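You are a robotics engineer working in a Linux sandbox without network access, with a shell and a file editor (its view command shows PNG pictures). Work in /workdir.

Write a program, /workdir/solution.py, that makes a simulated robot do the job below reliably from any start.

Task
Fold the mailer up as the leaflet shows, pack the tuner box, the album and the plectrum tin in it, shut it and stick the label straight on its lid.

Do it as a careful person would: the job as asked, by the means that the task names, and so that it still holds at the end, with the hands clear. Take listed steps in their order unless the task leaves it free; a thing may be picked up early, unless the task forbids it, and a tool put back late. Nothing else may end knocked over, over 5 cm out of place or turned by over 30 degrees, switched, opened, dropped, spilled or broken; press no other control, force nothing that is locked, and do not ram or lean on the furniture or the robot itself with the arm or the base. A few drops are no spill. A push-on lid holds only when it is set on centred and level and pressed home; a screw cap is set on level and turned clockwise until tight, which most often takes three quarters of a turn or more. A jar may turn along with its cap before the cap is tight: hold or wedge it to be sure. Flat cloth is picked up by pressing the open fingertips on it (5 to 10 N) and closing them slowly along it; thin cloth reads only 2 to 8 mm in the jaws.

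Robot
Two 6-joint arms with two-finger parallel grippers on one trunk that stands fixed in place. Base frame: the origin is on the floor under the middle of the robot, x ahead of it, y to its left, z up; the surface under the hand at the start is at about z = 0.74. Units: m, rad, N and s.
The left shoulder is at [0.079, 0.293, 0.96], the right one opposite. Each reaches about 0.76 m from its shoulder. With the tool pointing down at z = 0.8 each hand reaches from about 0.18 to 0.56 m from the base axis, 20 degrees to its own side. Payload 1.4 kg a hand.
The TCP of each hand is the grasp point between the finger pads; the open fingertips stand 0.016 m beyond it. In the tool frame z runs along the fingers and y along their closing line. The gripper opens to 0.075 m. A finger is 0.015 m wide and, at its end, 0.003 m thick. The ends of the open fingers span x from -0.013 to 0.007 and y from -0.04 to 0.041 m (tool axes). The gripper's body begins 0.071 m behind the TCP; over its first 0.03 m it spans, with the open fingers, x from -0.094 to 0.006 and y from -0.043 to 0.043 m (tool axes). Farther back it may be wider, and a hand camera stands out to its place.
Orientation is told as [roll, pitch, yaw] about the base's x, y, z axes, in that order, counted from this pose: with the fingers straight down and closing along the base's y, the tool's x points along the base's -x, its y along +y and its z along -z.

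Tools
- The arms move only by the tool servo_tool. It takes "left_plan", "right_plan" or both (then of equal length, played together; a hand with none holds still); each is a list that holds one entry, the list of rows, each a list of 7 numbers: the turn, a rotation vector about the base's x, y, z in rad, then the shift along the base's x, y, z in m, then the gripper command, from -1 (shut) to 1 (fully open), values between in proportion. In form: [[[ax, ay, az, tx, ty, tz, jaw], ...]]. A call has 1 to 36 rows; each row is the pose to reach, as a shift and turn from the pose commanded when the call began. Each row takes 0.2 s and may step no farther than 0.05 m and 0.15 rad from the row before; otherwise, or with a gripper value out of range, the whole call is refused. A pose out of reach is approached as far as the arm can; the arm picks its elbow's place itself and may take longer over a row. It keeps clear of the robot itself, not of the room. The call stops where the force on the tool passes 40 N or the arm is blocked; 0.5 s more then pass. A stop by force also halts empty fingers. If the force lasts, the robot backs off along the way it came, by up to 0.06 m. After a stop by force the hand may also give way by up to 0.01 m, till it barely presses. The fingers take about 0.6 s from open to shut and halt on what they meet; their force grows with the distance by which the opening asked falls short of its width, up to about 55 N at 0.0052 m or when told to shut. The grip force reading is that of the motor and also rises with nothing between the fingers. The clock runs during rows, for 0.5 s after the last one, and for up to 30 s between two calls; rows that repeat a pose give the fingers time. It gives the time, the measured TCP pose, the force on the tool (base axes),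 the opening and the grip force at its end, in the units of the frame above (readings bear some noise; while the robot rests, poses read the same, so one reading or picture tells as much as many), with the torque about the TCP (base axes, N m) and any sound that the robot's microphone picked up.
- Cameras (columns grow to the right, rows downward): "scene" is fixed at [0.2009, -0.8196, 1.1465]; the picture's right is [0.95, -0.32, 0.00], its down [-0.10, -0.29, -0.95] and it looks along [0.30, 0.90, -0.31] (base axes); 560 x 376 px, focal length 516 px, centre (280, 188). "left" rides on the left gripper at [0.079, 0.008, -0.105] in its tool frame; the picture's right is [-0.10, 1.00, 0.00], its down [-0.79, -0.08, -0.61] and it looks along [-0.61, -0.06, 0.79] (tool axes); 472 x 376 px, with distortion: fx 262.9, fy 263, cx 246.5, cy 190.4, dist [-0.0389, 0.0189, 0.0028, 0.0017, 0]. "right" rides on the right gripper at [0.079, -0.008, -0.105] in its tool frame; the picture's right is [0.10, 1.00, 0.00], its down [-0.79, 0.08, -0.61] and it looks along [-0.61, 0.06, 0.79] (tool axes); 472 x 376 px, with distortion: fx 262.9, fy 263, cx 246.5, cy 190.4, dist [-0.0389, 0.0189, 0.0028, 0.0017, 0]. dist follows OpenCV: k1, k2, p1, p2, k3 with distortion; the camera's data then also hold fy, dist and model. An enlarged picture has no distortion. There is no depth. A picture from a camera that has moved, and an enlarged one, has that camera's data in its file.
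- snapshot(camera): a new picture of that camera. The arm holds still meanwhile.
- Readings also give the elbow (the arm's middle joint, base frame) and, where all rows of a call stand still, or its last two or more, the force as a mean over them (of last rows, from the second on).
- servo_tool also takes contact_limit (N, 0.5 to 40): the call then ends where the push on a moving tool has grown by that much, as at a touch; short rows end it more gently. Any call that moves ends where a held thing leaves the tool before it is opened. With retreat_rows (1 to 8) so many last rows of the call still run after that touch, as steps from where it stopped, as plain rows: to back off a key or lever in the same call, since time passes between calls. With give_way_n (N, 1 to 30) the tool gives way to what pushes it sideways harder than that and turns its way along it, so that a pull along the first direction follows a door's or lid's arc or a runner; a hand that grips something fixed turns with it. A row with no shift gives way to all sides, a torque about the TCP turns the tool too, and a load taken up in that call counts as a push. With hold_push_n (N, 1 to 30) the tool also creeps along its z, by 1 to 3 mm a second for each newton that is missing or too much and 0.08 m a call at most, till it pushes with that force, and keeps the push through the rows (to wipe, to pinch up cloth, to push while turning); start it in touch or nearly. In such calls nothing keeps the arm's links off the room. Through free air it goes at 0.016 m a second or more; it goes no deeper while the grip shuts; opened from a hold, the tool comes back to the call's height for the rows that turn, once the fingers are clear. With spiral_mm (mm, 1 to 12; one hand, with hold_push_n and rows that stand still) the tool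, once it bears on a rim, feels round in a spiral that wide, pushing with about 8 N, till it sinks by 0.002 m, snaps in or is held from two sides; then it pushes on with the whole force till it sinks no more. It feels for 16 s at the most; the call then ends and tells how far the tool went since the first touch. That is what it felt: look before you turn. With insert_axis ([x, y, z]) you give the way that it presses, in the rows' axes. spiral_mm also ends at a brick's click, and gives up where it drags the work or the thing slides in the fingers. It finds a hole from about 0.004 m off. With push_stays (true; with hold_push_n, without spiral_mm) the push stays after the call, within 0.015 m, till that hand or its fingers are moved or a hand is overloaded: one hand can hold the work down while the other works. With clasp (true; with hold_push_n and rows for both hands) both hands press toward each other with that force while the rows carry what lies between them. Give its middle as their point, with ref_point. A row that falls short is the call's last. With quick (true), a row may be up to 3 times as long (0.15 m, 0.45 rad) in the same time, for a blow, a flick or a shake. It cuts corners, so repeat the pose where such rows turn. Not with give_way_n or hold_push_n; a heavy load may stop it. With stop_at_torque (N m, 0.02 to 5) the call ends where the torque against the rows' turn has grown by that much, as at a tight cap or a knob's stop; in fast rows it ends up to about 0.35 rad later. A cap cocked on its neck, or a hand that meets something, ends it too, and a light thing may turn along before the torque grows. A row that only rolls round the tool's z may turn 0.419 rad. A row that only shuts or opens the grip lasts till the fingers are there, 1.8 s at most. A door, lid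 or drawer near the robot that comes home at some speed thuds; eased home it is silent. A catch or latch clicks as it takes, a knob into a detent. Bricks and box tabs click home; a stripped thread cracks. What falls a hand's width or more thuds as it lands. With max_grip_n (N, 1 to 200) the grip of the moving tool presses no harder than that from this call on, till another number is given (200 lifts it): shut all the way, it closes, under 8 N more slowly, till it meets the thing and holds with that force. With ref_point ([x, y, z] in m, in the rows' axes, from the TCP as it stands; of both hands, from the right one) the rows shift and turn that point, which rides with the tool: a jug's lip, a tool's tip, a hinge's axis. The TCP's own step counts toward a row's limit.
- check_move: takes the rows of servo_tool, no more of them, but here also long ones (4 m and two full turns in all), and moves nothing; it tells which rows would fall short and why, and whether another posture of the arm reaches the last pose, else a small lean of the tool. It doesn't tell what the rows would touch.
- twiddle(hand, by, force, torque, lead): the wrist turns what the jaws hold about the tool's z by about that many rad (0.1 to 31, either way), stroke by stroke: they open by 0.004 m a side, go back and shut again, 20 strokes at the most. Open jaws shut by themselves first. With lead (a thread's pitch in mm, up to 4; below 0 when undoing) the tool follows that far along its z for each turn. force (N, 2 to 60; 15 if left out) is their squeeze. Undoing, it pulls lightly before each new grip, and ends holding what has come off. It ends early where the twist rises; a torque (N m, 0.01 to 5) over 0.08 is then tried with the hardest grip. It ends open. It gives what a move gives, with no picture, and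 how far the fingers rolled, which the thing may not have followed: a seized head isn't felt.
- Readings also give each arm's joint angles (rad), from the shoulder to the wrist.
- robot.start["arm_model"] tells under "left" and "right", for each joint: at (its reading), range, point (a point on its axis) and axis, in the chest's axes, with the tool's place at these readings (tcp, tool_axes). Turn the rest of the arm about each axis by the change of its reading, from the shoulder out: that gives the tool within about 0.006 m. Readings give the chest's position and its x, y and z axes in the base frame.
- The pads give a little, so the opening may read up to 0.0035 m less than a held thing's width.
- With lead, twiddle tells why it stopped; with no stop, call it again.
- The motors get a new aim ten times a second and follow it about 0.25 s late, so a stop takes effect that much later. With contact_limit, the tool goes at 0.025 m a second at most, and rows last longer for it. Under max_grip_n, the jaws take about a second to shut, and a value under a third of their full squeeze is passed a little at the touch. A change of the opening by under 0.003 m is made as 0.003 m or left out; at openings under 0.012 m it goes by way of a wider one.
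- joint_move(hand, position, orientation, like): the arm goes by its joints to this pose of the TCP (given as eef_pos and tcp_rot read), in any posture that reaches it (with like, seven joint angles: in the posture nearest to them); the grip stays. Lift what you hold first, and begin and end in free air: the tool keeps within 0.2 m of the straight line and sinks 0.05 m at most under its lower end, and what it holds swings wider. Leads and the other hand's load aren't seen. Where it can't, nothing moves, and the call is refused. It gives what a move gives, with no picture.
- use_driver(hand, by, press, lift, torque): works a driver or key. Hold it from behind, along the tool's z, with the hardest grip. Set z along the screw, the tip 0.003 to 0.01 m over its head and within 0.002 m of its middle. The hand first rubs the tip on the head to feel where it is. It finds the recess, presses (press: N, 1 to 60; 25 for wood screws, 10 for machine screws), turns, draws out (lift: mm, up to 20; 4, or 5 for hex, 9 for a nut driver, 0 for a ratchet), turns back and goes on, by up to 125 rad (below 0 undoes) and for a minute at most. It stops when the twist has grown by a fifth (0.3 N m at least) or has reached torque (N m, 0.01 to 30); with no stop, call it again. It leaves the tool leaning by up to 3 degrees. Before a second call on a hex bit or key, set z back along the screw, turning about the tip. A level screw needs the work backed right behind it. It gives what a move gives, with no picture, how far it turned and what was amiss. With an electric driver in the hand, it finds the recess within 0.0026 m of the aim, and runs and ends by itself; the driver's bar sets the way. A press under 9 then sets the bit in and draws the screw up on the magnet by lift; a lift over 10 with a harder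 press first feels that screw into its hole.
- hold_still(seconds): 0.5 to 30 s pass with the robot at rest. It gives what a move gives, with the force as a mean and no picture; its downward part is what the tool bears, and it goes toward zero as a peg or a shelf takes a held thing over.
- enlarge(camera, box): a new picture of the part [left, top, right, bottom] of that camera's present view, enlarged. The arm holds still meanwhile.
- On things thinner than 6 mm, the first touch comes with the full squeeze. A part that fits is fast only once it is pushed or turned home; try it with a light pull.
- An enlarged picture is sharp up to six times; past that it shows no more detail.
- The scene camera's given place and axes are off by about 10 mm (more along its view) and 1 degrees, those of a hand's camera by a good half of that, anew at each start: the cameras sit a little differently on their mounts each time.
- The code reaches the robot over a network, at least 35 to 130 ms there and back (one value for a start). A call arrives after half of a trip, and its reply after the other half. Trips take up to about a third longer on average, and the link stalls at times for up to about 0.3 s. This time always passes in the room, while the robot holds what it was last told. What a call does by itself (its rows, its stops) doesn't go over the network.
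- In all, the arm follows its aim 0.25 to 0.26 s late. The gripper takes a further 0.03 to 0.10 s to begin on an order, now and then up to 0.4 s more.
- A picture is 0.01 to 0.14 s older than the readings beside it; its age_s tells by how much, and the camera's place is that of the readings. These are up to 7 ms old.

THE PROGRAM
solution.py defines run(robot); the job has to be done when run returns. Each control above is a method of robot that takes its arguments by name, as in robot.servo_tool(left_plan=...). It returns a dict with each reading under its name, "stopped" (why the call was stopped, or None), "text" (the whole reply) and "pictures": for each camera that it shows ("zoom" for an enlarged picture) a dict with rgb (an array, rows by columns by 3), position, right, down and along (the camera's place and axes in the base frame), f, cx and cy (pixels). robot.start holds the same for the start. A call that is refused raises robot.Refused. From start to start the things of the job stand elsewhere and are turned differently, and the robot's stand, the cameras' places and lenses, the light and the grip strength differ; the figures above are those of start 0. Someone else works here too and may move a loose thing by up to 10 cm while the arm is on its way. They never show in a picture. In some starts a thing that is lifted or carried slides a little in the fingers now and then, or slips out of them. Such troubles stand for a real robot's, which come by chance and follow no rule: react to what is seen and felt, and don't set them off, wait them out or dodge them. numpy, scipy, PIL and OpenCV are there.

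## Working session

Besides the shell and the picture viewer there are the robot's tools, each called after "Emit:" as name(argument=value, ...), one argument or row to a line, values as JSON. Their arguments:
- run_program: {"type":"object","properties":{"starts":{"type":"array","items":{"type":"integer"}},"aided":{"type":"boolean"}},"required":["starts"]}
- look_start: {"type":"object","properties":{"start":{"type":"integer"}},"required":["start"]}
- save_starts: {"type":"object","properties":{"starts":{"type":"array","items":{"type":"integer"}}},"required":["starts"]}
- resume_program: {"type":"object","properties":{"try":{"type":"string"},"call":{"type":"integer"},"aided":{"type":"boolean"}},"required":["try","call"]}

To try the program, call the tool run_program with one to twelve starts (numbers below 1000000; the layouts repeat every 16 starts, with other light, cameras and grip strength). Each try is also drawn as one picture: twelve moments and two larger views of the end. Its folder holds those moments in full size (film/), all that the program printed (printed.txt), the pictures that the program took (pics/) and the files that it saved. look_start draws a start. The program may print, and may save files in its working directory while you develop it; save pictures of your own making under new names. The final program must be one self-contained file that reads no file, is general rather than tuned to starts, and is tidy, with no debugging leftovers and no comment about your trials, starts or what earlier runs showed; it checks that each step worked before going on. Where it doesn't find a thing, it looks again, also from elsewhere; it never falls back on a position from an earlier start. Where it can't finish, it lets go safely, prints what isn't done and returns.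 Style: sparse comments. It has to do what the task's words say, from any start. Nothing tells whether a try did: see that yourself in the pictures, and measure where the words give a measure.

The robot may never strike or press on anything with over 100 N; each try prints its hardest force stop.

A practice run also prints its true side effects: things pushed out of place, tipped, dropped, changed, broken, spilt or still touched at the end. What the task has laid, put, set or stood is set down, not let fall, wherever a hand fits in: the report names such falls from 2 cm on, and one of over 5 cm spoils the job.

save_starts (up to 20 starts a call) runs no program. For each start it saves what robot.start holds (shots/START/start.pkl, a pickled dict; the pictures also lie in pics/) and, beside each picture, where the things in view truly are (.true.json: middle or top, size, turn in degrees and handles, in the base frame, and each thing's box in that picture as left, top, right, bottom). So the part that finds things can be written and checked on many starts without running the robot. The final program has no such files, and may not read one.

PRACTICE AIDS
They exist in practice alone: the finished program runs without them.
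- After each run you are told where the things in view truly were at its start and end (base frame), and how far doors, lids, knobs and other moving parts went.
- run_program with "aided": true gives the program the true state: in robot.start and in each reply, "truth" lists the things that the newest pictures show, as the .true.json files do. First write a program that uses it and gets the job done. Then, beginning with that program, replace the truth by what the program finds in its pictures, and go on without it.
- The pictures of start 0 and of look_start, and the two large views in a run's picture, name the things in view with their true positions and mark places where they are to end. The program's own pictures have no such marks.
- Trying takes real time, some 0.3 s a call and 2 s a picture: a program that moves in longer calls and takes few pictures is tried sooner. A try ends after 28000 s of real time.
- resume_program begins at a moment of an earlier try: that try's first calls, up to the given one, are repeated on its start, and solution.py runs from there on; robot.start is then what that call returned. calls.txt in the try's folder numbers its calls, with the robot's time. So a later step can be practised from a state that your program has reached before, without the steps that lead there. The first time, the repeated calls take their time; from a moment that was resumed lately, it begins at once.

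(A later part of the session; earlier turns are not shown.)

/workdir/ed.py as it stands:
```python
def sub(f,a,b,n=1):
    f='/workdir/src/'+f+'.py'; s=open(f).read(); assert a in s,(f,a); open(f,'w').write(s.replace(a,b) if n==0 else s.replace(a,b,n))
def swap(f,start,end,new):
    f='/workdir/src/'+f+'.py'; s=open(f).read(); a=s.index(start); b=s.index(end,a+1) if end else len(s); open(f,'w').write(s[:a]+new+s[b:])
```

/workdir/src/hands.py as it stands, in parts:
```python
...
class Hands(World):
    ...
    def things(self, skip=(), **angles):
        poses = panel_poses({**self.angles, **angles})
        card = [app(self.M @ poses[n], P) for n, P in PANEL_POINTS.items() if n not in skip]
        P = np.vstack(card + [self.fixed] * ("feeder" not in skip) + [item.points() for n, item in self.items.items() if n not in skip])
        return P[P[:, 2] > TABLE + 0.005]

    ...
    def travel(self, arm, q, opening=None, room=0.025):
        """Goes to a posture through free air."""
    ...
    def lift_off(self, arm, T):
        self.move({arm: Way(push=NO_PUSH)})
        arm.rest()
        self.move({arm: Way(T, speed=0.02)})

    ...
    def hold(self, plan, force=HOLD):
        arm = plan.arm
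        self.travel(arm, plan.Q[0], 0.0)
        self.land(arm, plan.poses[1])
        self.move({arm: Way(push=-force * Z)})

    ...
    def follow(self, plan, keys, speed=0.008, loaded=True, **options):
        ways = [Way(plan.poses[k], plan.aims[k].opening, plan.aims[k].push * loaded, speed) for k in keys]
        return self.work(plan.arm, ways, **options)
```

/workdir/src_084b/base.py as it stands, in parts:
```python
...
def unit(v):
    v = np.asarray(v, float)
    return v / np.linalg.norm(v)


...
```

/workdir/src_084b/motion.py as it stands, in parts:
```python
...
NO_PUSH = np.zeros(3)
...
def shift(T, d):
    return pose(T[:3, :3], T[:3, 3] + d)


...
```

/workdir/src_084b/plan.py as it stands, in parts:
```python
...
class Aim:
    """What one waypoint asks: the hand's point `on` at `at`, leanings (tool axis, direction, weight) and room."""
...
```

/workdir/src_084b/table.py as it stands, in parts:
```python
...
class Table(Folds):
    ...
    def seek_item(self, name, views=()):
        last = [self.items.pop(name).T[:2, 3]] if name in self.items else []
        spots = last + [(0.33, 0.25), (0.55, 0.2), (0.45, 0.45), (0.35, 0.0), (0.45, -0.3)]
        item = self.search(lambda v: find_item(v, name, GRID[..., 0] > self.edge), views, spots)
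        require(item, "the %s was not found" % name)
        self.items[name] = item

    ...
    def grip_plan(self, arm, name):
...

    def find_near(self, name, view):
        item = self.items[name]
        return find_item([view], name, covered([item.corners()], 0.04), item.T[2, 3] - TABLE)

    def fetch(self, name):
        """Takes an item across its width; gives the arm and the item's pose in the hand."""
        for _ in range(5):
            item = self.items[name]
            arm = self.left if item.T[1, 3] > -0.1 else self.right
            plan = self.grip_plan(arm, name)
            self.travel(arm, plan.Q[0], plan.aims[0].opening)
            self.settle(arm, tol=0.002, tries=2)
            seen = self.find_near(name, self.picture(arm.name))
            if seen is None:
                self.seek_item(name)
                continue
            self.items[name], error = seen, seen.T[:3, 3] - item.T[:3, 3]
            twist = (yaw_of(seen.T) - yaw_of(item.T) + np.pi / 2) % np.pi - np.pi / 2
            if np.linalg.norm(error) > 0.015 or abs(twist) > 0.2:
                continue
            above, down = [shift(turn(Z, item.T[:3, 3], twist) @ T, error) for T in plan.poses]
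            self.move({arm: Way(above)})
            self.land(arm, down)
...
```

```bash
cd /workdir && python3 - <<'E'
from ed import *
sub('table','''    def find_near(self, name, view):''','''    def draw_near(self, arm, name):
        """Drags an item that lies too far out for a good grip toward the shoulder."""
        item = self.items[name]
        top, inward = item.T[:3, 3] + item.size[2] * Z, unit((arm.chain.point[0] - item.T[:3, 3]) * [1, 1, 0])
        aims = [Aim(p, leans=[(Z, -Z, 2)], push=push, things=self.things([name]))
                for p, push in ((top + 0.04 * Z, NO_PUSH), (top, -6 * Z), (top + 0.06 * inward, 3 * inward - 6 * Z))]
        plan = self.plan(arm, [aims], 4)
        self.hold(plan, 6)
        self.follow(plan, [2], 0.005)
        self.lift_off(arm, shift(arm.at, 0.05 * Z))
        item.T = shift(item.T, 0.06 * inward)
        self.seek_item(name)

    def find_near(self, name, view):''')
sub('table','''            plan = self.grip_plan(arm, name)
            self.travel(arm, plan.Q[0], plan.aims[0].opening)
''','''            plan = self.grip_plan(arm, name)
            if plan.costs[1] > 35 and np.linalg.norm((item.T[:3, 3] - arm.chain.point[0])[:2]) > 0.56:
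                self.draw_near(arm, name)
                continue
            self.travel(arm, plan.Q[0], plan.aims[0].opening)
''')
E
cat src/job.py src/main.py; cat runs/090_start52/log.txt | cut -c1-220 | grep -v "item\|labelfit"
```

```text
class Job(Label):
    """The steps of the job. Each begins and ends with the hands clear, so that it can be done over."""

    def expect(self, **angles):
        self.angles.update(radians(**angles))

    def lock(self, **angles):
        self.expect(**angles)
        self.locked |= set(angles)

    def finish(self, *arms):
        self.park(*arms)
        self.look(0.012, **self.loose)

    def open_off(self, arm, opening=0.03, back=0.06):
        self.move({arm: [Way(push=NO_PUSH), Way(), Way()] * bool(arm.push.any()) + [Way(opening=opening)]}, hold=2)
        arm.lever = np.zeros(3)
        self.move({arm: Way(shift(arm.goal, -back * arm.goal[:3, 2]))})

    def steady(self, holder, *plans):
        """Takes the front wall and stands it upright; holds the mailer down by it if the other hand has plans."""
        plan = self.steady_plan(holder, np.vstack([NOTHING] + [p.swept() for p in plans]))
        self.approach(plan)
        self.follow(plan, (1, 2))
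        self.move({holder: Way()}, hold=3)
        require(holder.width > 0.0008, "the front wall was missed")
        before = self.frame("front")
        if "front" in self.locked:
            holder.lever = holder.goal[:3, :3].T @ (0.04 * self.way(1, 0) + 0.06 * Z)
        else:
            self.expect(front=FRONT)
        self.move({holder: Way(self.frame("front") @ inv(before) @ holder.goal, push=-STEADY * Z * bool(plans), speed=0.008)})
        if plans:
            holder.rest()
            self.move({holder: Way()})

    def take_station(self, edge=0.0):
        """Slides the mailer by its front wall to where it is handiest."""
        goal = self.best_station(self.edge - edge)
        distance, angle = gap(self.M, goal)
        if distance < 0.016 and angle < 5 * D:
            return
        arm = self.right if self.M[1, 3] < 0.04 else self.left
        self.steady(arm)
        for _ in range(3):
            self.move({arm: Way(goal @ inv(self.M) @ arm.goal, speed=0.012)})
            self.M = goal
            self.look(0.016)
            distance, angle = gap(self.M, goal)
            if distance < 0.009 and angle < 3 * D:
                break
        self.open_off(arm)
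        self.park(arm)
        self.look(front=(66, 99))

    def prise_front(self):
        """Lifts the front wall's edge off the table; the left hand stays on the mailer."""
        L, R = self.left, self.right
        prise = self.prise_plan(R, "front", (-0.129, -0.06), (-1, 0), 30)
        swept = np.vstack([prise.swept(), self.front_plan(R, 12).swept(slice(0, 11))])
        for _ in range(4):
            if self.degrees("front") < 5.5:
                self.take_edge(prise)
            hold = self.plan_hold(L, [(0.03, 0.02), (0.03, 0.05)], self.things(front=90 * D), swept, self.way(-1, 0) * 5)
            self.hold(hold)
            if self.degrees("front") < 5.5:
                self.work(R, [Way(push=self.way(1, 0) * 9 - HOLD * Z)])
                self.move({R: Way()}, hold=2, max_grip_n=17)
                for way in self.roll_edge(prise):
                    self.work(R, [way])
                self.work(R, [Way(push=-HOLD * Z)])
                self.leave_edge(R)
                self.look(0.004, front=(0, 30))
            if self.degrees("front") >= 5.5:
                return hold
            self.let_up(hold)
        raise Failed("the front wall stays flat")

    def raise_front(self):
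        L, R = self.left, self.right
        self.loose = dict(front=(0, 105), fear_l=(-24, 9), fear_r=(-24, 9))
        if self.degrees("front") > 76:
            return
        hold = self.prise_front()
        plan = self.front_plan(R, self.degrees("front"), self.occupied(L))
        poses = self.approach(plan)
        self.land(R, poses[1])
        T = shift(poses[2], self.way(1, 0) * 0.002)
        T[2, 3] = R.at[2, 3] - 0.002
        self.move({R: Way(T, speed=0.004)})
        self.follow(plan, range(2, 11), 0.006)
        self.move({R: Way()}, hold=3)
        require(R.width > 0.0008, "the front wall was missed")
        self.let_up(hold)
        self.park(L)
        self.follow(plan, range(11, 16), 0.005)
        self.robot.hold_still(seconds=20)
        self.follow(plan, (14, 13, 12, 11))
        self.open_off(R)
        self.expect(front=87)
        self.finish(R)
        require(self.degrees("front") > 70, "the front wall doesn't stand")

    def lift_wing(self, plan):
        """Tips the mailer by its front wall, so that a fingertip gets under the lid's wing."""
        L, R = self.left, self.right
        poses = self.approach(plan)
        self.land(L, poses[1])
        down = R.goal
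        self.move({R: Way(turn(self.way(1, 0), down[:3, 3], 1.5 * D) @ turn(self.way(0, 1), self.spot(0.316, 0), 7 * D) @ down, speed=0.01)})
        T = poses[2].copy()
        T[2, 3] = L.at[2, 3] - 0.001
        self.move({L: Way(T, speed=0.005)})
        self.move({R: Way(down, speed=0.01)})
        self.open_off(R, 0.02)

    def raise_back(self):
        L, R = self.left, self.right
        self.loose = dict(back=(0, 105), lid=(-15, 24), wing_l=(-24, 24), bear_l=(-24, 9), bear_r=(-24, 9))
        if self.degrees("back") > 45:
            return
        self.take_station(0.05)
        plan = self.back_plan(L)
        swing = np.vstack([self.things(back=a * D) for a in (10, 45, 70, 90, 104)])
        hold = self.plan_hold(R, [(-0.01, 0.0), (-0.02, -0.015), (-0.028, -0.005)], swing, plan.swept(slice(0, 12)), self.way(1, 0) * 2)
        self.steady(R)
        self.lift_wing(plan)
        self.hold(hold, 15)
        before = self.M
        self.look(back=(0, 18), wing_l=(0, 30))
        plan.poses = [self.M @ inv(before) @ T for T in plan.poses]
        self.follow(plan, range(3, 11))
        self.move({L: Way()}, hold=3)
        require(L.width > 0.0008, "the lid's wing was missed")
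        self.expect(back=105, wing_l=0)
        self.follow(plan, (11, 12))
        self.let_up(hold)
        self.park(R)
        self.follow(plan, range(13, 17))
        self.robot.hold_still(seconds=30)
        self.follow(plan, (15, 14, 13, 12, 17), 0.01, False)
        self.open_off(L, 0.06, 0.07)
        self.expect(back=87, lid=0)
        self.finish(L)
        require(self.degrees("back") > 55, "the back wall doesn't stand")

    def fold_front_ears(self):
        self.loose = dict(front=(66, 96), fear_l=(-15, 111), fear_r=(-15, 111))
        self.take_station()
        arms = self.left, self.right
        first = self.front_ear_plan(self.left, self.front_ear_plan(self.right).swept(slice(2, 3)))
        plans = {self.left: first, self.right: self.front_ear_plan(self.right, first.swept(slice(6, 7)))}
        for a in arms:
            self.approach(plans[a])
            self.follow(plans[a], [1])
        self.move({a: Way(plans[a].poses[2], 0.0) for a in arms}, hold=3)
        require(all(a.width > 0.0008 for a in arms), "a front ear was missed")
        for a in arms:
            self.follow(plans[a], range(3, 10))
            self.robot.hold_still(seconds=4)
            self.follow(plans[a], (8, 7, 6))
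        self.move({a: Way(opening=0.02) for a in arms}, hold=2)
        self.move({a: Way(shift(a.goal, -0.05 * a.goal[:3, 2])) for a in arms})
        self.expect(fear_l=88, fear_r=88)
        self.finish(*arms)
        require(min(self.degrees("fear_l"), self.degrees("fear_r")) > 70, "the front ears aren't in")

    def fold_back_ear(self, arm):
        k, ear = arm.side, "bear_" + NAME[arm.side]
        self.loose = {"back": (51, 99), ear: (-15, 120)}
        if self.degrees(ear) > 78:
            return
        self.take_station()
        plan = self.back_ear_plan(arm)
        hold = self.plan_hold(self.other(arm), [(0.0, -k * 0.03), (0.0, -k * 0.05), (0.01, -k * 0.065)], self.things(), plan.swept(), self.way(0, k))
        self.approach(plan)
        self.hold(hold, 16)
        n = len(plan.Q)
        self.follow(plan, range(1, n))
        self.robot.hold_still(seconds=4)
        self.follow(plan, range(n - 2, max(n - 8, 0), -1), loaded=False)
        self.move({arm: Way(shift(arm.goal, -0.06 * arm.goal[:3, 2]))})
        self.expect(**{ear: 90})
        self.let_up(hold)
        self.finish(hold.arm, arm)
        require(self.degrees(ear) > 72, "a back ear isn't in")

    def stand_back(self, plan):
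        arm = plan.arm
        self.approach(plan)
        self.follow(plan, (1, 2))
        self.move({arm: Way()}, hold=3)
        require(arm.width > 0.0008, "the lid's wing was missed")
        self.follow(plan, (3, 4))
        self.robot.hold_still(seconds=15)
        self.follow(plan, (5, 6))
        self.expect(back=87)

    def get_under(self, plan):
        """Tips the mailer to get a finger under a side wall; moves the plan by as much as the mailer slid."""
        arm, k = plan.arm, plan.arm.side
        holder = self.other(arm)
        down, was = holder.goal, holder.at
        tip = turn(self.way(k, 0), self.spot(0, -k * 0.108), 4.5 * D) @ turn(self.way(0, 1), self.spot(0.0665, 0), 4 * D)
        self.follow(plan, [1])
        self.move({holder: [Way(push=NO_PUSH), Way(tip @ down, speed=0.004)]})
        self.follow(plan, [2], 0.005)
        self.move({holder: [Way(down, speed=0.004), Way(push=-STEADY * Z)], arm: Way(plan.poses[3], push=plan.aims[3].push, speed=0.004)})
        slid = shift(turn(Z, was[:3, 3], logr(holder.at[:3, :3] @ was[:3, :3].T)[2]), (holder.at - was)[:3, 3] * [1, 1, 0])
        plan.poses, self.M = [slid @ T for T in plan.poses], slid @ self.M

    def crimp_side(self, plan, clicks):
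        """Squeezes the inner wall flat, then strokes and wrings it down until its tabs click; gives the wall's place."""
        arm, between_pads = plan.arm, [0, 0, -0.025]
        self.follow(plan, [-3], 0.005)
        self.follow(plan, [-2], 0.005, max_grip_n=200)
        self.move({arm: Way()}, hold=4)
        for _ in range(3):
            if arm.width > 0.012:  # the tabs drag on the floor
                self.move({arm: Way(shift(arm.goal, 0.004 * Z), speed=0.002)}, hold=3)
        require(0.005 < arm.width < 0.014, "a side wall was missed")
        self.move({arm: Way()}, hold=2, max_grip_n=14)
        self.move({arm: [Way(push=-10 * Z), Way(plan.poses[-1], speed=0.002)]})
        self.move({arm: Way(push=NO_PUSH)})
        arm.rest()
        T, wall = arm.goal, app(arm.at, between_pads)
        self.move({arm: Way(opening=0.02)}, hold=1, max_grip_n=200)
        for angle in (10, 13, 16, 18):
            if self.clicks == clicks:
                self.move({arm: Way(opening=0.0)}, hold=4)
                self.move({arm: Way(turn(self.way(arm.side, 0), app(T, between_pads), angle * D) @ T, push=-10 * Z, speed=0.003)}, hold=2)
                wall = app(arm.at, between_pads)
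                self.move({arm: [Way(push=NO_PUSH), Way(opening=0.02), Way(), Way(), Way(), Way(T)]})
        require(self.clicks > clicks, "a side wall didn't click home")
        return wall

    def press_top(self, arm, wall):
        """Presses the shut fingertips on top of a side wall, so that its tabs go fully home."""
        top = pose(arm.goal[:3, :3], [*(wall - 0.0025 * self.way(0, arm.side))[:2], TABLE + 0.066])
        self.move({arm: [Way(opening=0.026), Way(), Way(shift(top, 0.012 * Z), speed=0.015), Way(opening=0.0)]}, hold=2)
        self.land(arm, top)
        self.move({arm: Way(push=-27 * Z)}, hold=2, again=0)
        self.lift_off(arm, shift(top, 0.04 * Z))

    def fold_side(self, arm):
        holder, n = self.other(arm), NAME[arm.side]
        outer, top, inner = "outer_" + n, "top_" + n, "inner_" + n
        self.loose = {outer: (0, 93), top: (0, 102), inner: (0, 111)}
        self.take_station()
        begun = self.degrees(outer) > 30
        plan = self.side_plan(arm, begun)
        if "back" in self.locked:
            self.steady(holder, plan)
        else:
            self.loose.update(back=(51, 99), lid=(-15, 24))
            upright = self.upright_plan(arm)
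            self.steady(holder, plan, upright)
            self.stand_back(upright)
        self.approach(plan)
        clicks = self.clicks
        if not begun:
            self.get_under(plan)
        self.follow(plan, range(1 if begun else 3, len(plan.Q) - 3), 0.005)
        self.expect(**{outer: 90, top: 77, inner: 101})
        self.press_top(arm, self.crimp_side(plan, clicks))
        self.lock(front=89, back=89.5, **{outer: 89.6, top: 88, inner: 91.5, "fear_" + n: 89.6, "bear_" + n: 89.6})
        self.open_off(holder)
        self.finish(holder, arm)

    def fold_tuck(self, arm):
        holder = self.other(arm)
        self.loose = dict(lid=(-24, 15), tuck=(0, 111))
        if self.degrees("tuck") > 50:
            return
        self.take_station()
        self.steady(holder, self.tuck_plan(arm))
        plan = self.tuck_plan(arm)
        self.approach(plan)
        self.follow(plan, (1, 2))
        self.move({arm: Way()}, hold=3)
        require(arm.width > 0.0008, "the tuck flap was missed")
        self.follow(plan, range(3, 9))
        self.robot.hold_still(seconds=5)
        self.follow(plan, (7, 6, 5, 9, 10))
        self.expect(tuck=66)
        self.park(arm)
        self.open_off(holder)
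        self.finish(holder)
        require(self.degrees("tuck") > 50, "the tuck flap doesn't stay folded")

    def crimp_tuck(self, arm):
        self.loose = dict(lid=(-15, 24), tuck=(48, 111))
        plan = self.crimp_plan(arm)
        self.approach(plan)
        self.follow(plan, range(1, 7), 0.005)
        self.robot.hold_still(seconds=3)
        self.follow(plan, (7, 8))
        self.expect(tuck=83)
        self.finish(arm)
        require(self.degrees("tuck") > 72, "the tuck flap doesn't stay folded")

    def fold_wing(self, arm):
        wing, holder = "wing_" + NAME[arm.side], self.other(arm)
        self.loose = {"lid": (-24, 24), wing: (-9, 129)}
        self.take_station()
        self.steady(holder, self.wing_plan(arm))
        plan = self.wing_plan(arm)
        self.approach(plan)
        self.follow(plan, range(1, 13), 0.006)
        self.robot.hold_still(seconds=3)
        self.follow(plan, [13])
        self.expect(**{wing: 95})
        self.park(arm)
        self.open_off(holder)
        self.finish(holder)
        require(self.degrees(wing) > 78, "a wing of the lid doesn't stay folded")

    def back_up(self, plan):
        """Sets the fingertips against the foot of the back wall, so that the mailer can't slide away."""
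        arm, u = plan.arm, self.way(1, 0)
        _, down, near = self.approach(plan)
        self.land(arm, down)
        self.move({arm: Way(push=-2 * Z - 1.5 * u)})
        for _ in range(4):
            short = (near - arm.at)[:3, 3] @ u
            if short < -0.001:
                self.move({arm: Way(shift(arm.goal, short * u), speed=0.003)})
        self.move({arm: Way(push=-10 * Z - 2.5 * u)})

    def close_lid(self):
        self.loose = dict(lid=(-12, 96), tuck=(51, 111))
        if self.degrees("lid") < 75:
            self.take_station()
            pairs = []
            for arm in (self.left, self.right):
                stop = self.stop_plan(self.other(arm))
                plan = self.close_plan(arm, stop.swept(slice(1, 2)))
                pairs.append((plan, self.stop_plan(stop.arm, plan.swept())))
            plan, stop = min(pairs, key=lambda p: p[0].cost + p[1].cost)
            arm = plan.arm
            self.back_up(stop)
            self.approach(plan)
            for k in range(1, len(plan.Q)):
                self.move({arm: Way(plan.poses[k], plan.aims[k].opening, plan.aims[k].push, 0.005)})
            self.lift_off(arm, shift(arm.goal, 0.06 * Z))
            self.expect(lid=90, tuck=90)
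            self.park(arm)
            self.let_up(stop)
            self.finish(stop.arm)
            require(self.degrees("lid") > 75, "the lid isn't shut")
        depth = self.dab(self.left, [(-0.05, 0.0)], 0.0, 12)
        self.expect(lid=90, tuck=89)
        self.finish(self.left)
        require(depth < 0.006 and self.degrees("lid") > 77, "the lid isn't shut")
        self.lock(lid=90.8, tuck=88.7, wing_l=92, wing_r=92)
        self.look()

    def let_go(self):
        """Sets down what is carried, opens both hands and takes them away."""
        for arm in self.arms.values():
            if np.abs(arm.q - PARK).max() < 0.2 or self.peeled and arm is self.right:
                continue
            arm.lever = np.zeros(3)
            self.move({arm: Way(push=NO_PUSH)})
            arm.rest(False)
            if arm is self.carrier:
                self.land(arm, pose(arm.goal[:3, :3], [*arm.goal[:2, 3], TABLE + 0.006]))
            self.move({arm: Way(opening=min(max(arm.width + 0.02, 0.03), 0.075))}, hold=2, max_grip_n=200)
            self.move({arm: Way(shift(arm.goal, 0.02 * Z - 0.04 * arm.goal[:3, 2]))})
        self.carrier = None
        self.park(self.left, *[self.right] * (not self.peeled))

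    def attempt(self, step, *args):
        """Does a step, and does it over where it fails; gives the trouble that remains."""
        trouble = None
        for _ in range(4):
            try:
                if trouble:
                    self.let_go()
                    if self.M is not None:
                        self.look(0.024, **self.loose)
                self.loose = {}
                return step(*args)
            except (Failed, self.robot.Refused) as e:
                trouble = e
        return trouble

    def steps(self):
        L, R = self.left, self.right
        return [("find the blank", self.survey), ("find the things", self.overview), ("make room", self.make_room),
                ("raise the front wall", self.raise_front), ("raise the back wall", self.raise_back),
                ("fold the front ears in", self.fold_front_ears),
                ("fold the left back ear in", self.fold_back_ear, L), ("fold the right back ear in", self.fold_back_ear, R),
                ("lock the left side", self.fold_side, L), ("lock the right side", self.fold_side, R),
                ("pack the tuner box", self.pack, "tuner box", -0.042, 0.0), ("pack the album", self.pack, "album", -0.036, 0.018),
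                ("pack the plectrum tin", self.pack, "plectrum tin", 0.046, 0.0),
                ("fold the tuck flap", self.fold_tuck, L), ("crease the tuck flap", self.crimp_tuck, L),
                ("fold the left wing", self.fold_wing, L), ("fold the right wing", self.fold_wing, R),
                ("shut the lid", self.close_lid), ("stick the label on", self.stick_label), ("smooth the label", self.smooth_label)]


def run(robot):
    job = Job(robot)
    steps = job.steps()
    for k, (_, step, *args) in enumerate(steps):
        trouble = job.attempt(step, *args)
        if trouble:
            job.peeled = False
            job.attempt(job.let_go)
            print("Stopped because %s. Not done: %s." % (trouble, ", ".join(s[0] for s in steps[k:])))
            return
    print("The mailer is packed, shut and labelled.")
== 1 find the blank | call 30 t 49 | (0.417 0.001 5)
     label 1.606123
== 2 find the things | call 44 t 87 | (0.417 0.001 5)
  look 113 3 share 0.82 moved [-1. -2.] 0.1 err [ 1.6 -1.5] 0.7 
== 3 make room | call 113 t 190 | (0.400 0.014 0)
    plan front_plan r 1 [ 1  1  0  1  1  1  1  1  2  0  1  0  0  0  1 17]
    sight 117 r 0.75 [-6.2  0.8  0.1]
  look 143 3 share 0.78 moved [ 1. -3.] -0.4 err [-2.2 -2.8] 0.6 front 0/0.2(0.9)
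  look 175 3 share 0.78 moved [ 1. -3.] -0.4 err [-2.2 -2.5] 0.6 front 0/0.1(0.9)
  look 207 3 share 0.74 moved [ 1. -2.] -0.2 err [-2.9 -2.4] 0.5 front 0/0.0(0.9)
  look 238 3 share 0.77 moved [ 4. -1.] -0.5 err [-2.1 -1.4] 0.5 front 0/0.0(0.9)
  FAILED: the front wall stays flat
  look 251 3 share 0.81 moved [3. 0.] -0.0 err [ 1.1 -1.2] 0.5 front 2/None(1.0) fear_l 1/0.0(0.9) fear_r -1/0.0(0.9)
    plan front_plan r 1 [ 1  1  0  1  1  1  1  1  2  0  1  0  0  0  1 15]
  look 280 3 share 0.78 moved [ 2. -3.] -0.2 err [-1.6 -2.7] 0.7 front 0/0.0(0.9)
  look 310 3 share 0.76 moved [ 2. -1.] -0.5 err [-1.8 -2.3] 0.6 front 1/0.3(0.9)
  look 342 3 share 0.78 moved [ 3. -2.] -0.4 err [-1.8 -2.2] 0.7 front 1/0.4(0.9)
  look 374 3 share 0.78 moved [ 2. -2.] -0.4 err [-2.3 -2.4] 0.8 front 1/0.6(0.9)
  FAILED: the front wall stays flat
  look 387 3 share 0.81 moved [3. 1.] -0.1 err [ 1.1 -1.5] 0.6 front 3/None(1.0) fear_l 1/0.0(0.9) fear_r -1/0.0(0.9)
    plan front_plan r 1 [ 1  1  0  1  1  1  1  1  2  0  1  0  0  0  1 15]
  look 415 3 share 0.77 moved [-0. -1.] -0.3 err [-2.2 -1.9] 0.8 front 1/1.0(0.9)
  look 447 3 share 0.80 moved [ 2. -3.] -0.4 err [-2.1 -2. ] 0.8 front 4/3.6(0.9)
  look 479 3 share 0.76 moved [ 3. -3.] -0.4 err [-2.3 -3.3] 0.8 front 12/11.9(0.9)
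    plan front_plan r 1 [ 1  1  0  1  1  1  1  1  2  0  1  0  0  0  0 13]
  look 503 3 share 0.80 moved [ 8. -5.] -0.1 err [ 2.5 -1.4] -0.1 front 84/84.2(0.9) fear_l -1/-1.0(0.9) fear_r -1/-0.9(0.9)
== 4 raise the front wall | call 503 t 805 | (0.400 0.011 1)
  look 514 3 share 0.79 moved [3. 9.] 0.7 err [ 0.2 -1.5] 0.3 
  look 518 3 share 0.76 moved [-2.  1.] 0.3 err [-0.5 -2.8] -0.1 
  look 524 3 share 0.82 moved [3. 3.] -0.1 err [ 2.6 -0.4] -0.1 front 84/84.2(1.0)
    plan back_plan l 0 [ 0  0  0  1  3  3  1  3  3  1  1 16  0  0  4 15 40  6]
    plan plan_hold r 0 [ 0 30]
    sight 535 l 0.84 [-3.7 18.   0.5]
  look 553 2 share 0.78 moved [ 4. -4.] -3.3 err [0.7 1. ] -0.1 back 4/4.6(0.2) wing_l 11/6.8(0.8)
  !! call 556 the right forearm leant on something, up to 4 N
  look 568 3 share 0.85 moved [10. -5.] -3.5 err [ 2.7 -0.1] 0.4 back 88/87.6(0.6) lid 0/1.0(0.2) bear_l -13/None(0.6) wing_l 1/1.2(0.9) bear_r -13/-13.4(0.8)
== 5 raise the back wall | call 568 t 944 | (0.395 0.025 -8)
  look 579 3 share 0.79 moved [-1.  7.] 0.6 err [ 1.9 -0.2] -0.8 
  look 585 3 share 0.85 moved [ 1. -0.] 0.9 err [ 2.6 -0.6] 0.1 front 84/None(0.9)
    plan front_ear_plan r 0 [28 26 26  0  0  5  6  2  0  0]
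    plan front_ear_plan l 0 [ 0  0  0  0  0  9 10  5  0 31]
    plan front_ear_plan r 0 [28 26 26  0  0  5  8 31 56 73]
  look 610 3 share 0.84 moved [ 9. 15.] 7.3 err [ 2.  -0.7] 0.5 front 81/None(0.9) fear_l 83/80.9(0.8) fear_r 84/81.7(0.6)
== 6 fold the front ears in | call 610 t 1045 | (0.389 0.033 6)
  look 621 3 share 0.77 moved [5. 8.] 1.9 err [1.5 2.8] 1.5 
  look 625 3 share 0.82 moved [-1. -2.] -1.1 err [-0.6 -0.4] 0.5 
  look 631 3 share 0.84 moved [ 2. -1.] -0.2 err [ 1.3 -1.1] 0.3 front 86/None(0.9)
  look 652 3 share 0.82 moved [1. 4.] 0.5 err [ 0.5 -0.7] 0.2 back 72/73.1(0.1) bear_l 92/91.9(0.7)
== 7 fold the left back ear in | call 652 t 1127 | (0.390 0.016 -4)
    plan back_ear_plan r 0 [ 2 10 17  5  2  0  0  0  0  0  0  0  0  1]
  look 674 3 share 0.79 moved [2. 5.] -0.1 err [ 0.4 -0.5] 0.4 back 65/None(0.5) bear_r 93/91.9(0.7)
== 8 fold the right back ear in | call 674 t 1188 | (0.390 0.016 -4)
    plan upright_plan l 1 [13  1  2  0  1  0  0]
    sight 678 r 0.7 [-6.3 -4.6  0.6]
    sight 686 l 0.69 [ 6.2  9.2 -1.6]
  !! call 701 stopped: stopped in row 1 (left hand): the held thing left the tool; the commanded pose is now the measured one
  !! call 706 heard: click, click
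  look 723 3 share 0.77 moved [ 8. -0.] 0.1 err [ 2.3 -1.3] -0.2 back 89/87.9(0.3) lid -2/0.8(0.4) outer_l 90/89.6(0.9) top_l 88/93.2(0.9) inner_l 91/86.1(0.1)
== 9 lock the left side | call 723 t 1321 | (0.387 0.017 -4)
    sight 727 l 0.58 [-6.4  4.6 -0.7]
    sight 735 r 0.68 [-12.  -15.7  -1.9]
  !! call 738 stopped: stopped in row 6 (right hand): the force on the tool passed its limit at 40 N (the readings are from after the stop); the commanded pose is now the me
  !! call 748 heard: click, click
  look 766 3 share 0.74 moved [8. 7.] 0.7 err [ 2.9 -0.1] 0.3 top_l 88/92.9(0.9) outer_r 90/89.6(0.7) top_r 88/93.9(0.8) inner_r 92/85.5(0.0)
== 10 lock the right side | call 766 t 1414 | (0.376 0.013 -4)
    plan put_plan l 0 [ 0  0  0 26]
  look 792 3 share 0.71 moved [0. 0.] -0.2 err [4.  0.2] 0.1 top_l 88/92.9(0.8) top_r 88/93.9(0.9)
== 11 pack the tuner box | call 792 t 1459 | (0.375 0.013 -4) tuner [  1 -38  12] -90/0
    plan put_plan l 0 [ 0  0  3 17]
  look 843 3 share 0.70 moved [0. 0.] 0.0 err [4.1 0.3] 0.1 top_l 88/92.9(0.7) inner_l 91/86.4(0.0) top_r 88/93.9(0.9)
== 12 pack the album | call 843 t 1548 | (0.375 0.013 -4) tuner [  1 -38  12] -90/0 album [  0 -19  29] -86/0
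    plan put_plan l 0 [ 0  0  1 33]
  look 870 3 share 0.70 moved [ 0. -0.] 0.0 err [4.2 0.3] 0.1 top_l 88/92.9(0.8) inner_l 91/86.4(0.0) top_r 88/93.8(0.9)
== 13 pack the plectrum tin | call 870 t 1595 | (0.375 0.013 -4) tuner [  1 -58  12] 89/0 album [  1 -27  29] -90/0 plect [ 2 47 11] 89/0
  look 884 2 share 0.51 moved [-2.  3.] 0.1 err [-0.4 -2. ] 0.7 top_l 88/92.8(0.5) inner_l 91/86.5(0.0) top_r 88/93.7(0.2) inner_r 92/85.6(0.0)
    sight 884 l 0.51 [-2.2  3.3  0. ]
  look 896 3 share 0.68 moved [5. 1.] -0.4 err [ 3.4 -0. ] 0.3 lid -1/-0.9(0.4) tuck 66/65.6(0.9) top_l 88/92.7(0.9) inner_l 91/86.7(0.0) top_r 88/93.6(0.8) inner_r 92/85.7(0.0)
== 14 fold the tuck flap | call 896 t 1652 | (0.375 0.012 -6) tuner [  1 -58  12] -90/0 album [  1 -27  29] -90/0 plect [ 0 48 11] -90/0
  look 909 3 share 0.69 moved [1. 2.] -0.3 err [3.5 0.5] -0.1 lid 1/1.2(0.6) tuck 82/80.1(0.8) top_l 88/92.7(0.9) inner_l 91/86.7(0.0) top_r 88/93.6(0.8) inner_r 92/85.7(0.0)
== 15 crease the tuck flap | call 909 t 1691 | (0.376 0.011 -6) tuner [  1 -58  12] 89/0 album [  1 -27  29] -90/0 plect [ 1 47 11] 89/0
    sight 913 r 0.44 [-4.9 -5.6  1.8]
    sight 921 l 0.85 [-0.2  8.1 -0.8]
  look 933 3 share 0.68 moved [ 2. -1.] 1.1 err [ 3.1 -0.4] 0.8 lid -2/-1.4(0.6) top_l 88/92.3(0.9) wing_l 93/91.9(0.8) top_r 88/93.2(0.8) inner_r 92/86.1(0.0)
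== 16 fold the left wing | call 933 t 1768 | (0.374 0.011 -8) tuner [  2 -57  12] -89/0 album [  1 -26  29] -89/0 plect [-1 48 11] -90/0
    plan wing_plan r 0 [ 0  0  0  0  0  0  0  0  2  4  9 17 16  0]
    plan wing_plan r 0 [ 0  0  0  0  0  0  0  0  2  4  8 15 14  0]
    sight 945 r 0.77 [-12.1  -5.   -2.3]
  look 957 3 share 0.67 moved [7. 5.] -0.2 err [ 2.5 -0.1] -0.1 lid 1/0.1(0.8) top_l 88/92.1(0.9) top_r 88/93.0(0.8) inner_r 92/86.4(0.0) wing_r 96/93.9(0.6)
== 17 fold the right wing | call 957 t 1843 | (0.370 0.012 -7) tuner [  1 -58  12] -90/0 album [  0 -26  29] -90/0 plect [ 0 48 11] 89/0
  look 968 3 share 0.52 moved [-4. 11.] 0.4 err [0.8 2.5] -0.0 top_r 88/92.9(0.7) inner_r 92/86.5(0.0)
  look 972 3 share 0.54 moved [-4. -2.] 0.6 err [-0.9 -1.9] 0.2 top_r 88/92.9(0.0) inner_r 92/86.5(0.0)
  look 978 3 share 0.65 moved [4. 3.] -0.2 err [3.5 0.9] 0.0 front 89/None(0.9) top_l 88/92.0(0.9) top_r 88/92.9(0.9) inner_r 92/86.5(0.0)
  look 985 3 share 0.52 moved [-1.  5.] 0.8 err [3.3 6.2] 0.8 inner_l 91/87.4(0.7) top_r 88/92.9(0.6) inner_r 92/86.5(0.0)
    sight 985 r 0.52 [-0.   6.5  0. ]
  look 1022 3 share 0.56 moved [ 3. -3.] -0.1 err [3.3 0.9] 0.6 lid 94/75.0(0.5) tuck 83/100.8(0.8) top_r 88/92.7(0.3) inner_r 92/86.6(0.0)
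    sight 1026 l 0.59 [-3.8 -6.5  1.6]
     proud 17.61
  look 1032 3 share 0.60 moved [2. 4.] 0.1 err [ 2.8 -0.6] -0.2 lid 81/79.5(0.5) tuck 92/98.4(0.5) top_r 88/92.7(0.6) inner_r 92/86.6(0.0)
  FAILED: the lid isn't shut
  look 1035 3 share 0.59 moved [-0. -0.] 0.1 err [ 2.5 -0.9] -0.1 lid 82/79.5(0.5) tuck 92/98.4(0.5) top_r 88/92.7(0.4) inner_r 92/86.6(0.0)
     proud 16.58
  look 1045 3 share 0.61 moved [ 2. -1.] -0.1 err [ 2.7 -0.7] -0.2 lid 82/79.6(0.5) tuck 92/98.3(0.6) top_r 88/92.7(0.5) inner_r 92/86.6(0.0)
  FAILED: the lid isn't shut
  look 1048 3 share 0.61 moved [-0. -0.] 0.0 err [ 2.5 -0.9] -0.1 lid 82/79.6(0.5) tuck 92/98.3(0.6) top_r 88/92.7(0.4) inner_r 92/86.6(0.0)
     proud -4.46
  look 1058 3 share 0.70 moved [ 3. -1.] 0.2 err [ 2.6 -0.1] -0.1 lid 94/91.0(0.6) tuck 83/88.6(0.7) top_r 88/92.7(0.6) inner_r 92/86.6(0.0)
  look 1061 3 share 0.54 moved [-1.  2.] -0.0 err [2. 2.] -0.2 top_r 88/92.7(0.4) inner_r 91/86.6(0.2)
== 18 shut the lid | call 1061 t 2006 | (0.386 0.013 -1) album [  1 -25  29] -89/0 plect [ 0 49 11] 89/0
     label 1.6318144
    held label [ 4.9  4.8 -0.3] [-0.8  0.3  0.2] 0.22 0.59
    held label [ 5.7  5.4 -2.3] [-1.   0.2  0.1] 0.23 0.57
    held label [ 4.8  4.3 -1.1] [-0.9  0.2  0.1] 0.23 0.57
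== 19 stick the label on | call 1120 t 2123 | (0.385 0.018 -2) label [  4 -22  64] -88/2
  look 1123 3 share 0.57 moved [-0.  6.] -0.3 err [2.  1.7] 0.6 top_r 88/92.7(0.4) inner_r 91/86.7(0.2)
     proud -3.96
     proud -5.52
== 20 smooth the label | call 1152 t 2194 | 
```

```bash
cd /workdir && for d in runs/08[34]_start* runs/090_start*; do echo -n "$(basename $d): "; awk '/== 3 /{f=1} /== 4 /{f=0} f&&/look/' $d/log.txt | grep -o "front [0-9-]*/[0-9.N-]*" | tr '\n' ' ' | sed 's/front //g'; echo -n " | "; awk '/== 17 /{f=1} /== 18 /{f=0} f&&/look|proud/' $d/log.txt | grep -o "lid [0-9-]*/[0-9.N-]*\|proud [-0-9.]*" | tr '\n' ' ' | sed 's/lid //g'; echo; done; grep -n "def prise_plan" -B2 -A75 src/folds.py
```

```text
083_start17: 1/1.3 11/11.4 88/87.8  | 
083_start20: 0/0.0 0/0.0 1/0.0 1/1.1 4/N 7/6.7 85/84.6  | 
083_start22: 3/2.3 13/12.0 89/87.4  | 
083_start23: 3/2.8 14/13.4 88/87.6  | 
083_start24: 1/2.1 12/12.1 88/87.8  | 
083_start25: 0/0.8 11/11.7 88/86.1  | 
083_start26: 12/12.2 90/88.3  | 
083_start29: 1/0.2 3/2.9 4/3.6 11/10.9 89/87.9  | 
084_start33: 3/2.9 9/8.5 88/87.4  | 85/N proud -3.27 84/N 
084_start36: -1/0.0 -1/0.0 -1/0.0 0/0.0 1/N 0/0.4 0/0.1 0/0.7 4/4.3 5/N 13/12.3 85/85.2  | 
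084_start38: 1/1.1 11/10.8 88/87.0  | 85/N proud -5.82 85/N 
084_start39: 3/3.2 6/6.3 87/86.8  | 
084_start41: 3/2.3 13/12.0 87/85.8  | 84/N proud -6.5 84/N 
084_start42: 2/2.3 2/2.3 11/11.6 89/88.7  | 
084_start46: 0/0.0 0/0.0 2/1.6 12/11.8 87/86.4  | 85/N proud -3.92 85/N 
084_start47: 4/5.0 15/13.9 89/87.5  | 94/90.7 proud -4.13 86/90.8 
090_start48: 2/2.4 3/3.2 11/11.5 88/87.0  | 88/N proud -4.98 88/N 
090_start50: 1/1.3 12/12.1 86/86.1  | 86/89.9 proud -4.33 86/90.9 
090_start51: 3/2.9 4/4.0 16/15.7 89/87.0  | 84/86.9 proud -6.84 84/90.8 
090_start52: 0/0.2 0/0.1 0/0.0 0/0.0 2/N 0/0.0 1/0.3 1/0.4 1/0.6 3/N 1/1.0 4/3.6 12/11.9 84/84.2  | 94/75.0 proud 17.61 81/79.5 82/79.5 proud 16.58 82/79.6 82/79.6 proud -4.46 94/91.0 
090_start53: 3/2.5 4/3.7 10/9.7 87/86.5  | 88/N proud -2.77 88/N 
090_start55: 2/2.6 4/5.0 16/16.0 88/86.8  | 87/85.6 proud -2.39 88/90.7 
090_start56: 2/2.1 11/10.9 88/86.3  | 88/90.8 proud -3.45 88/90.8 
090_start57: 8/8.6 88/87.0  | 84/90.5 proud -4.66 84/90.9 
090_start58: 2/2.4 12/12.1 89/87.7  | 86/N proud -6.57 86/N 
090_start59: 1/1.7 11/11.2 87/86.2  | 
090_start60: 2/2.7 4/4.1 14/14.3 88/87.6  | 86/90.9 proud -8.71 85/90.9 
090_start61: 4/3.7 12/11.4 88/86.9  | 84/N proud -1.44 84/N 
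13-    """How the hands go about each fold."""
14-
15:    def prise_plan(self, arm, panel, edge, out, roll=44, lean=(0.1, 0), other=None):
16-        o, choices = self.way(*out), []
17-        pivot = app(self.frame(panel), [*edge, 0]) - 0.0705 * o
18-        pivot[2] = TABLE + THICK
19-        other = self.occupied(self.other(arm)) if other is None else other
20-        for s in (-1, 1):
21-            def aim(a, up=0.0):
22-                leans = [(Y * s, o * np.cos(a * D) + Z * np.sin(a * D), 30), (Z, self.way(*lean, -1), 3)]
23-                return Aim(pivot + up * Z, [0, -s * 0.0375, 0], leans, 0.075, -(0 if up else HOLD) * Z, self.things(), other, touch=not up)
24-            choices.append([aim(-2.3, 0.03), aim(-2.3), aim(roll / 2), aim(roll)])
25-        return self.plan(arm, choices, 4)
26-
27-    def take_edge(self, plan):
28-        """Stands one finger beyond a flat flap's crease and squeezes the other on its edge."""
29-        arm, far, offset = plan.arm, plan.aims[0].on, 0.0
30-        inward = unit(plan.poses[1][:3, :3] @ far * [1, 1, 0])
31-        for _ in range(4):
32-            self.land(arm, shift(self.approach(plan)[1], offset * inward))
33-            arm.lever = 0.4 * far
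34-            self.move({arm: [Way(push=-HOLD * Z), Way(push=2.5 * inward - HOLD * Z)]})
35-            self.move({arm: Way(opening=0.0)}, hold=3, max_grip_n=10)
36-            if arm.width > 0.063:
37-                arm.rest()
38-                return
39-            offset += 0.003 if arm.width > 0.052 else -0.003
40-            self.leave_edge(arm)
41-        raise Failed("a flap's edge was not caught")
42-
43-    def roll_edge(self, plan):
44-        """Rolls the hand about the standing finger, which lifts the edge."""
45-        arm, poses = plan.arm, plan.poses
46-        on = unit(plan.aims[0].on) * arm.width / 2
47-        pivot, arm.lever = app(arm.goal, on), 1.2 * on
48-        turns = [blend(poses[k], poses[k + 1], t)[:3, :3] for k in (1, 2) for t in (0.5, 1)]
49-        return [Way(pose(R, pivot - R @ on)) for R in turns]
50-
51-    def leave_edge(self, arm):
52-        self.move({arm: Way(opening=0.075, push=NO_PUSH)}, max_grip_n=200)
53-        arm.lever = np.zeros(3)
54-        arm.rest()
55-        self.move({arm: Way(shift(arm.goal, 0.03 * Z))})
56-
57-    def hook(self, panel, edge, out, s, opening, keys, lean=(0.1, 0), other=NOTHING):
58-        """Aims for a finger that takes a raised flap by its edge and swings it up; shut fingers use their outside.
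59-
60-        A key is (hinge angles, how far the tip is past the edge, force along the flap, force across it, undercut)."""
61-        o, lean, aims = self.way(*out), self.way(*lean, -1), []
62-        for angles, depth, along, across, undercut in keys:
63-            T = self.frame(panel, **angles)
64-            by_tip = (o * np.cos(undercut * D) - Z * np.sin(undercut * D)) @ T[:3, :3] @ [*out, 0] < 0
65-            at, up = app(T, [*(np.array(edge) - depth * by_tip * np.array(out)), 0]), depth * (not by_tip)
66-            on = [0, s * (opening / 2 if opening else -0.003 - 0.19 * up), -up]
67-            tilt = (undercut + (0 if opening else 11)) * D
68-            leans = [(Y * s, o * np.cos(tilt) - Z * np.sin(tilt), ramp(T[2, 2], [0.3, 0.9], [8, 20])), (Z, lean, 4)]
69-            if not aims:
70-                aims = [Aim(at + 0.009 * o + up * Z, on, leans, opening, things=self.things(), other=other, touch=not up) for up in (0.035, 0)]
71-            aims.append(Aim(at, on, leans, opening, T[:3, :3] @ [*(-along * np.array(out)), across], self.things([panel], **angles), other))
72-        return aims
73-
74-    def pinch(self, panel, place, along, s, angles, opening=0.0, back=0.0, push=NO_PUSH, on=0, skip=(), firm=25, other=NOTHING, dip=0.0):
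75-        """The aim for fingers astride a flap, pointing along it or dipping under it."""
76-        T = self.frame(panel, **angles)
77-        z = T[:3, :3] @ unit([*along, 0])
78-        z, normal = z * np.cos(dip) - T[:3, 2] * np.sin(dip), T[:3, 2] * np.cos(dip) + z * np.sin(dip)
79-        at = app(T, [*place, MID * (1 - abs(on)) - 0.02 * np.sin(dip)]) - back * z
80-        return Aim(at, [0, -on * s * opening / 2, 0], [(Y * s, normal, 25), (Z, z, firm)], opening, push, self.things([panel, *skip], **angles), other)
81-
82-    def front_plan(self, arm, now, other=NOTHING):
83-        """Hooks the front wall up, takes it between the fingers and bends it over."""
84-        choices, v = [], 0.05 * arm.side
85-        for s in (-1, 1):
86-            keys = [(radians(front=a), ramp(a, [now, max(32, now + 5)], [min(0.0625 * np.sin(now * D), 0.02) + 0.001, 0.011]), ramp(a, [25, 60], [6.5, 1]),
87-                     ramp(a, [now, max(20, now + 5)], [0.5, 4.5]), 16)
88-                    for a in np.maximum((now, now + 5, now / 2 + 18, 36, 48, 60, 74), now)]
89-            aims = self.hook("front", (-0.129, v), (-1, 0), s, 0.04, keys, other=other)
90-            grasp = ("front", (-0.1, v), (1, -0.62 * arm.side), -s)
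```

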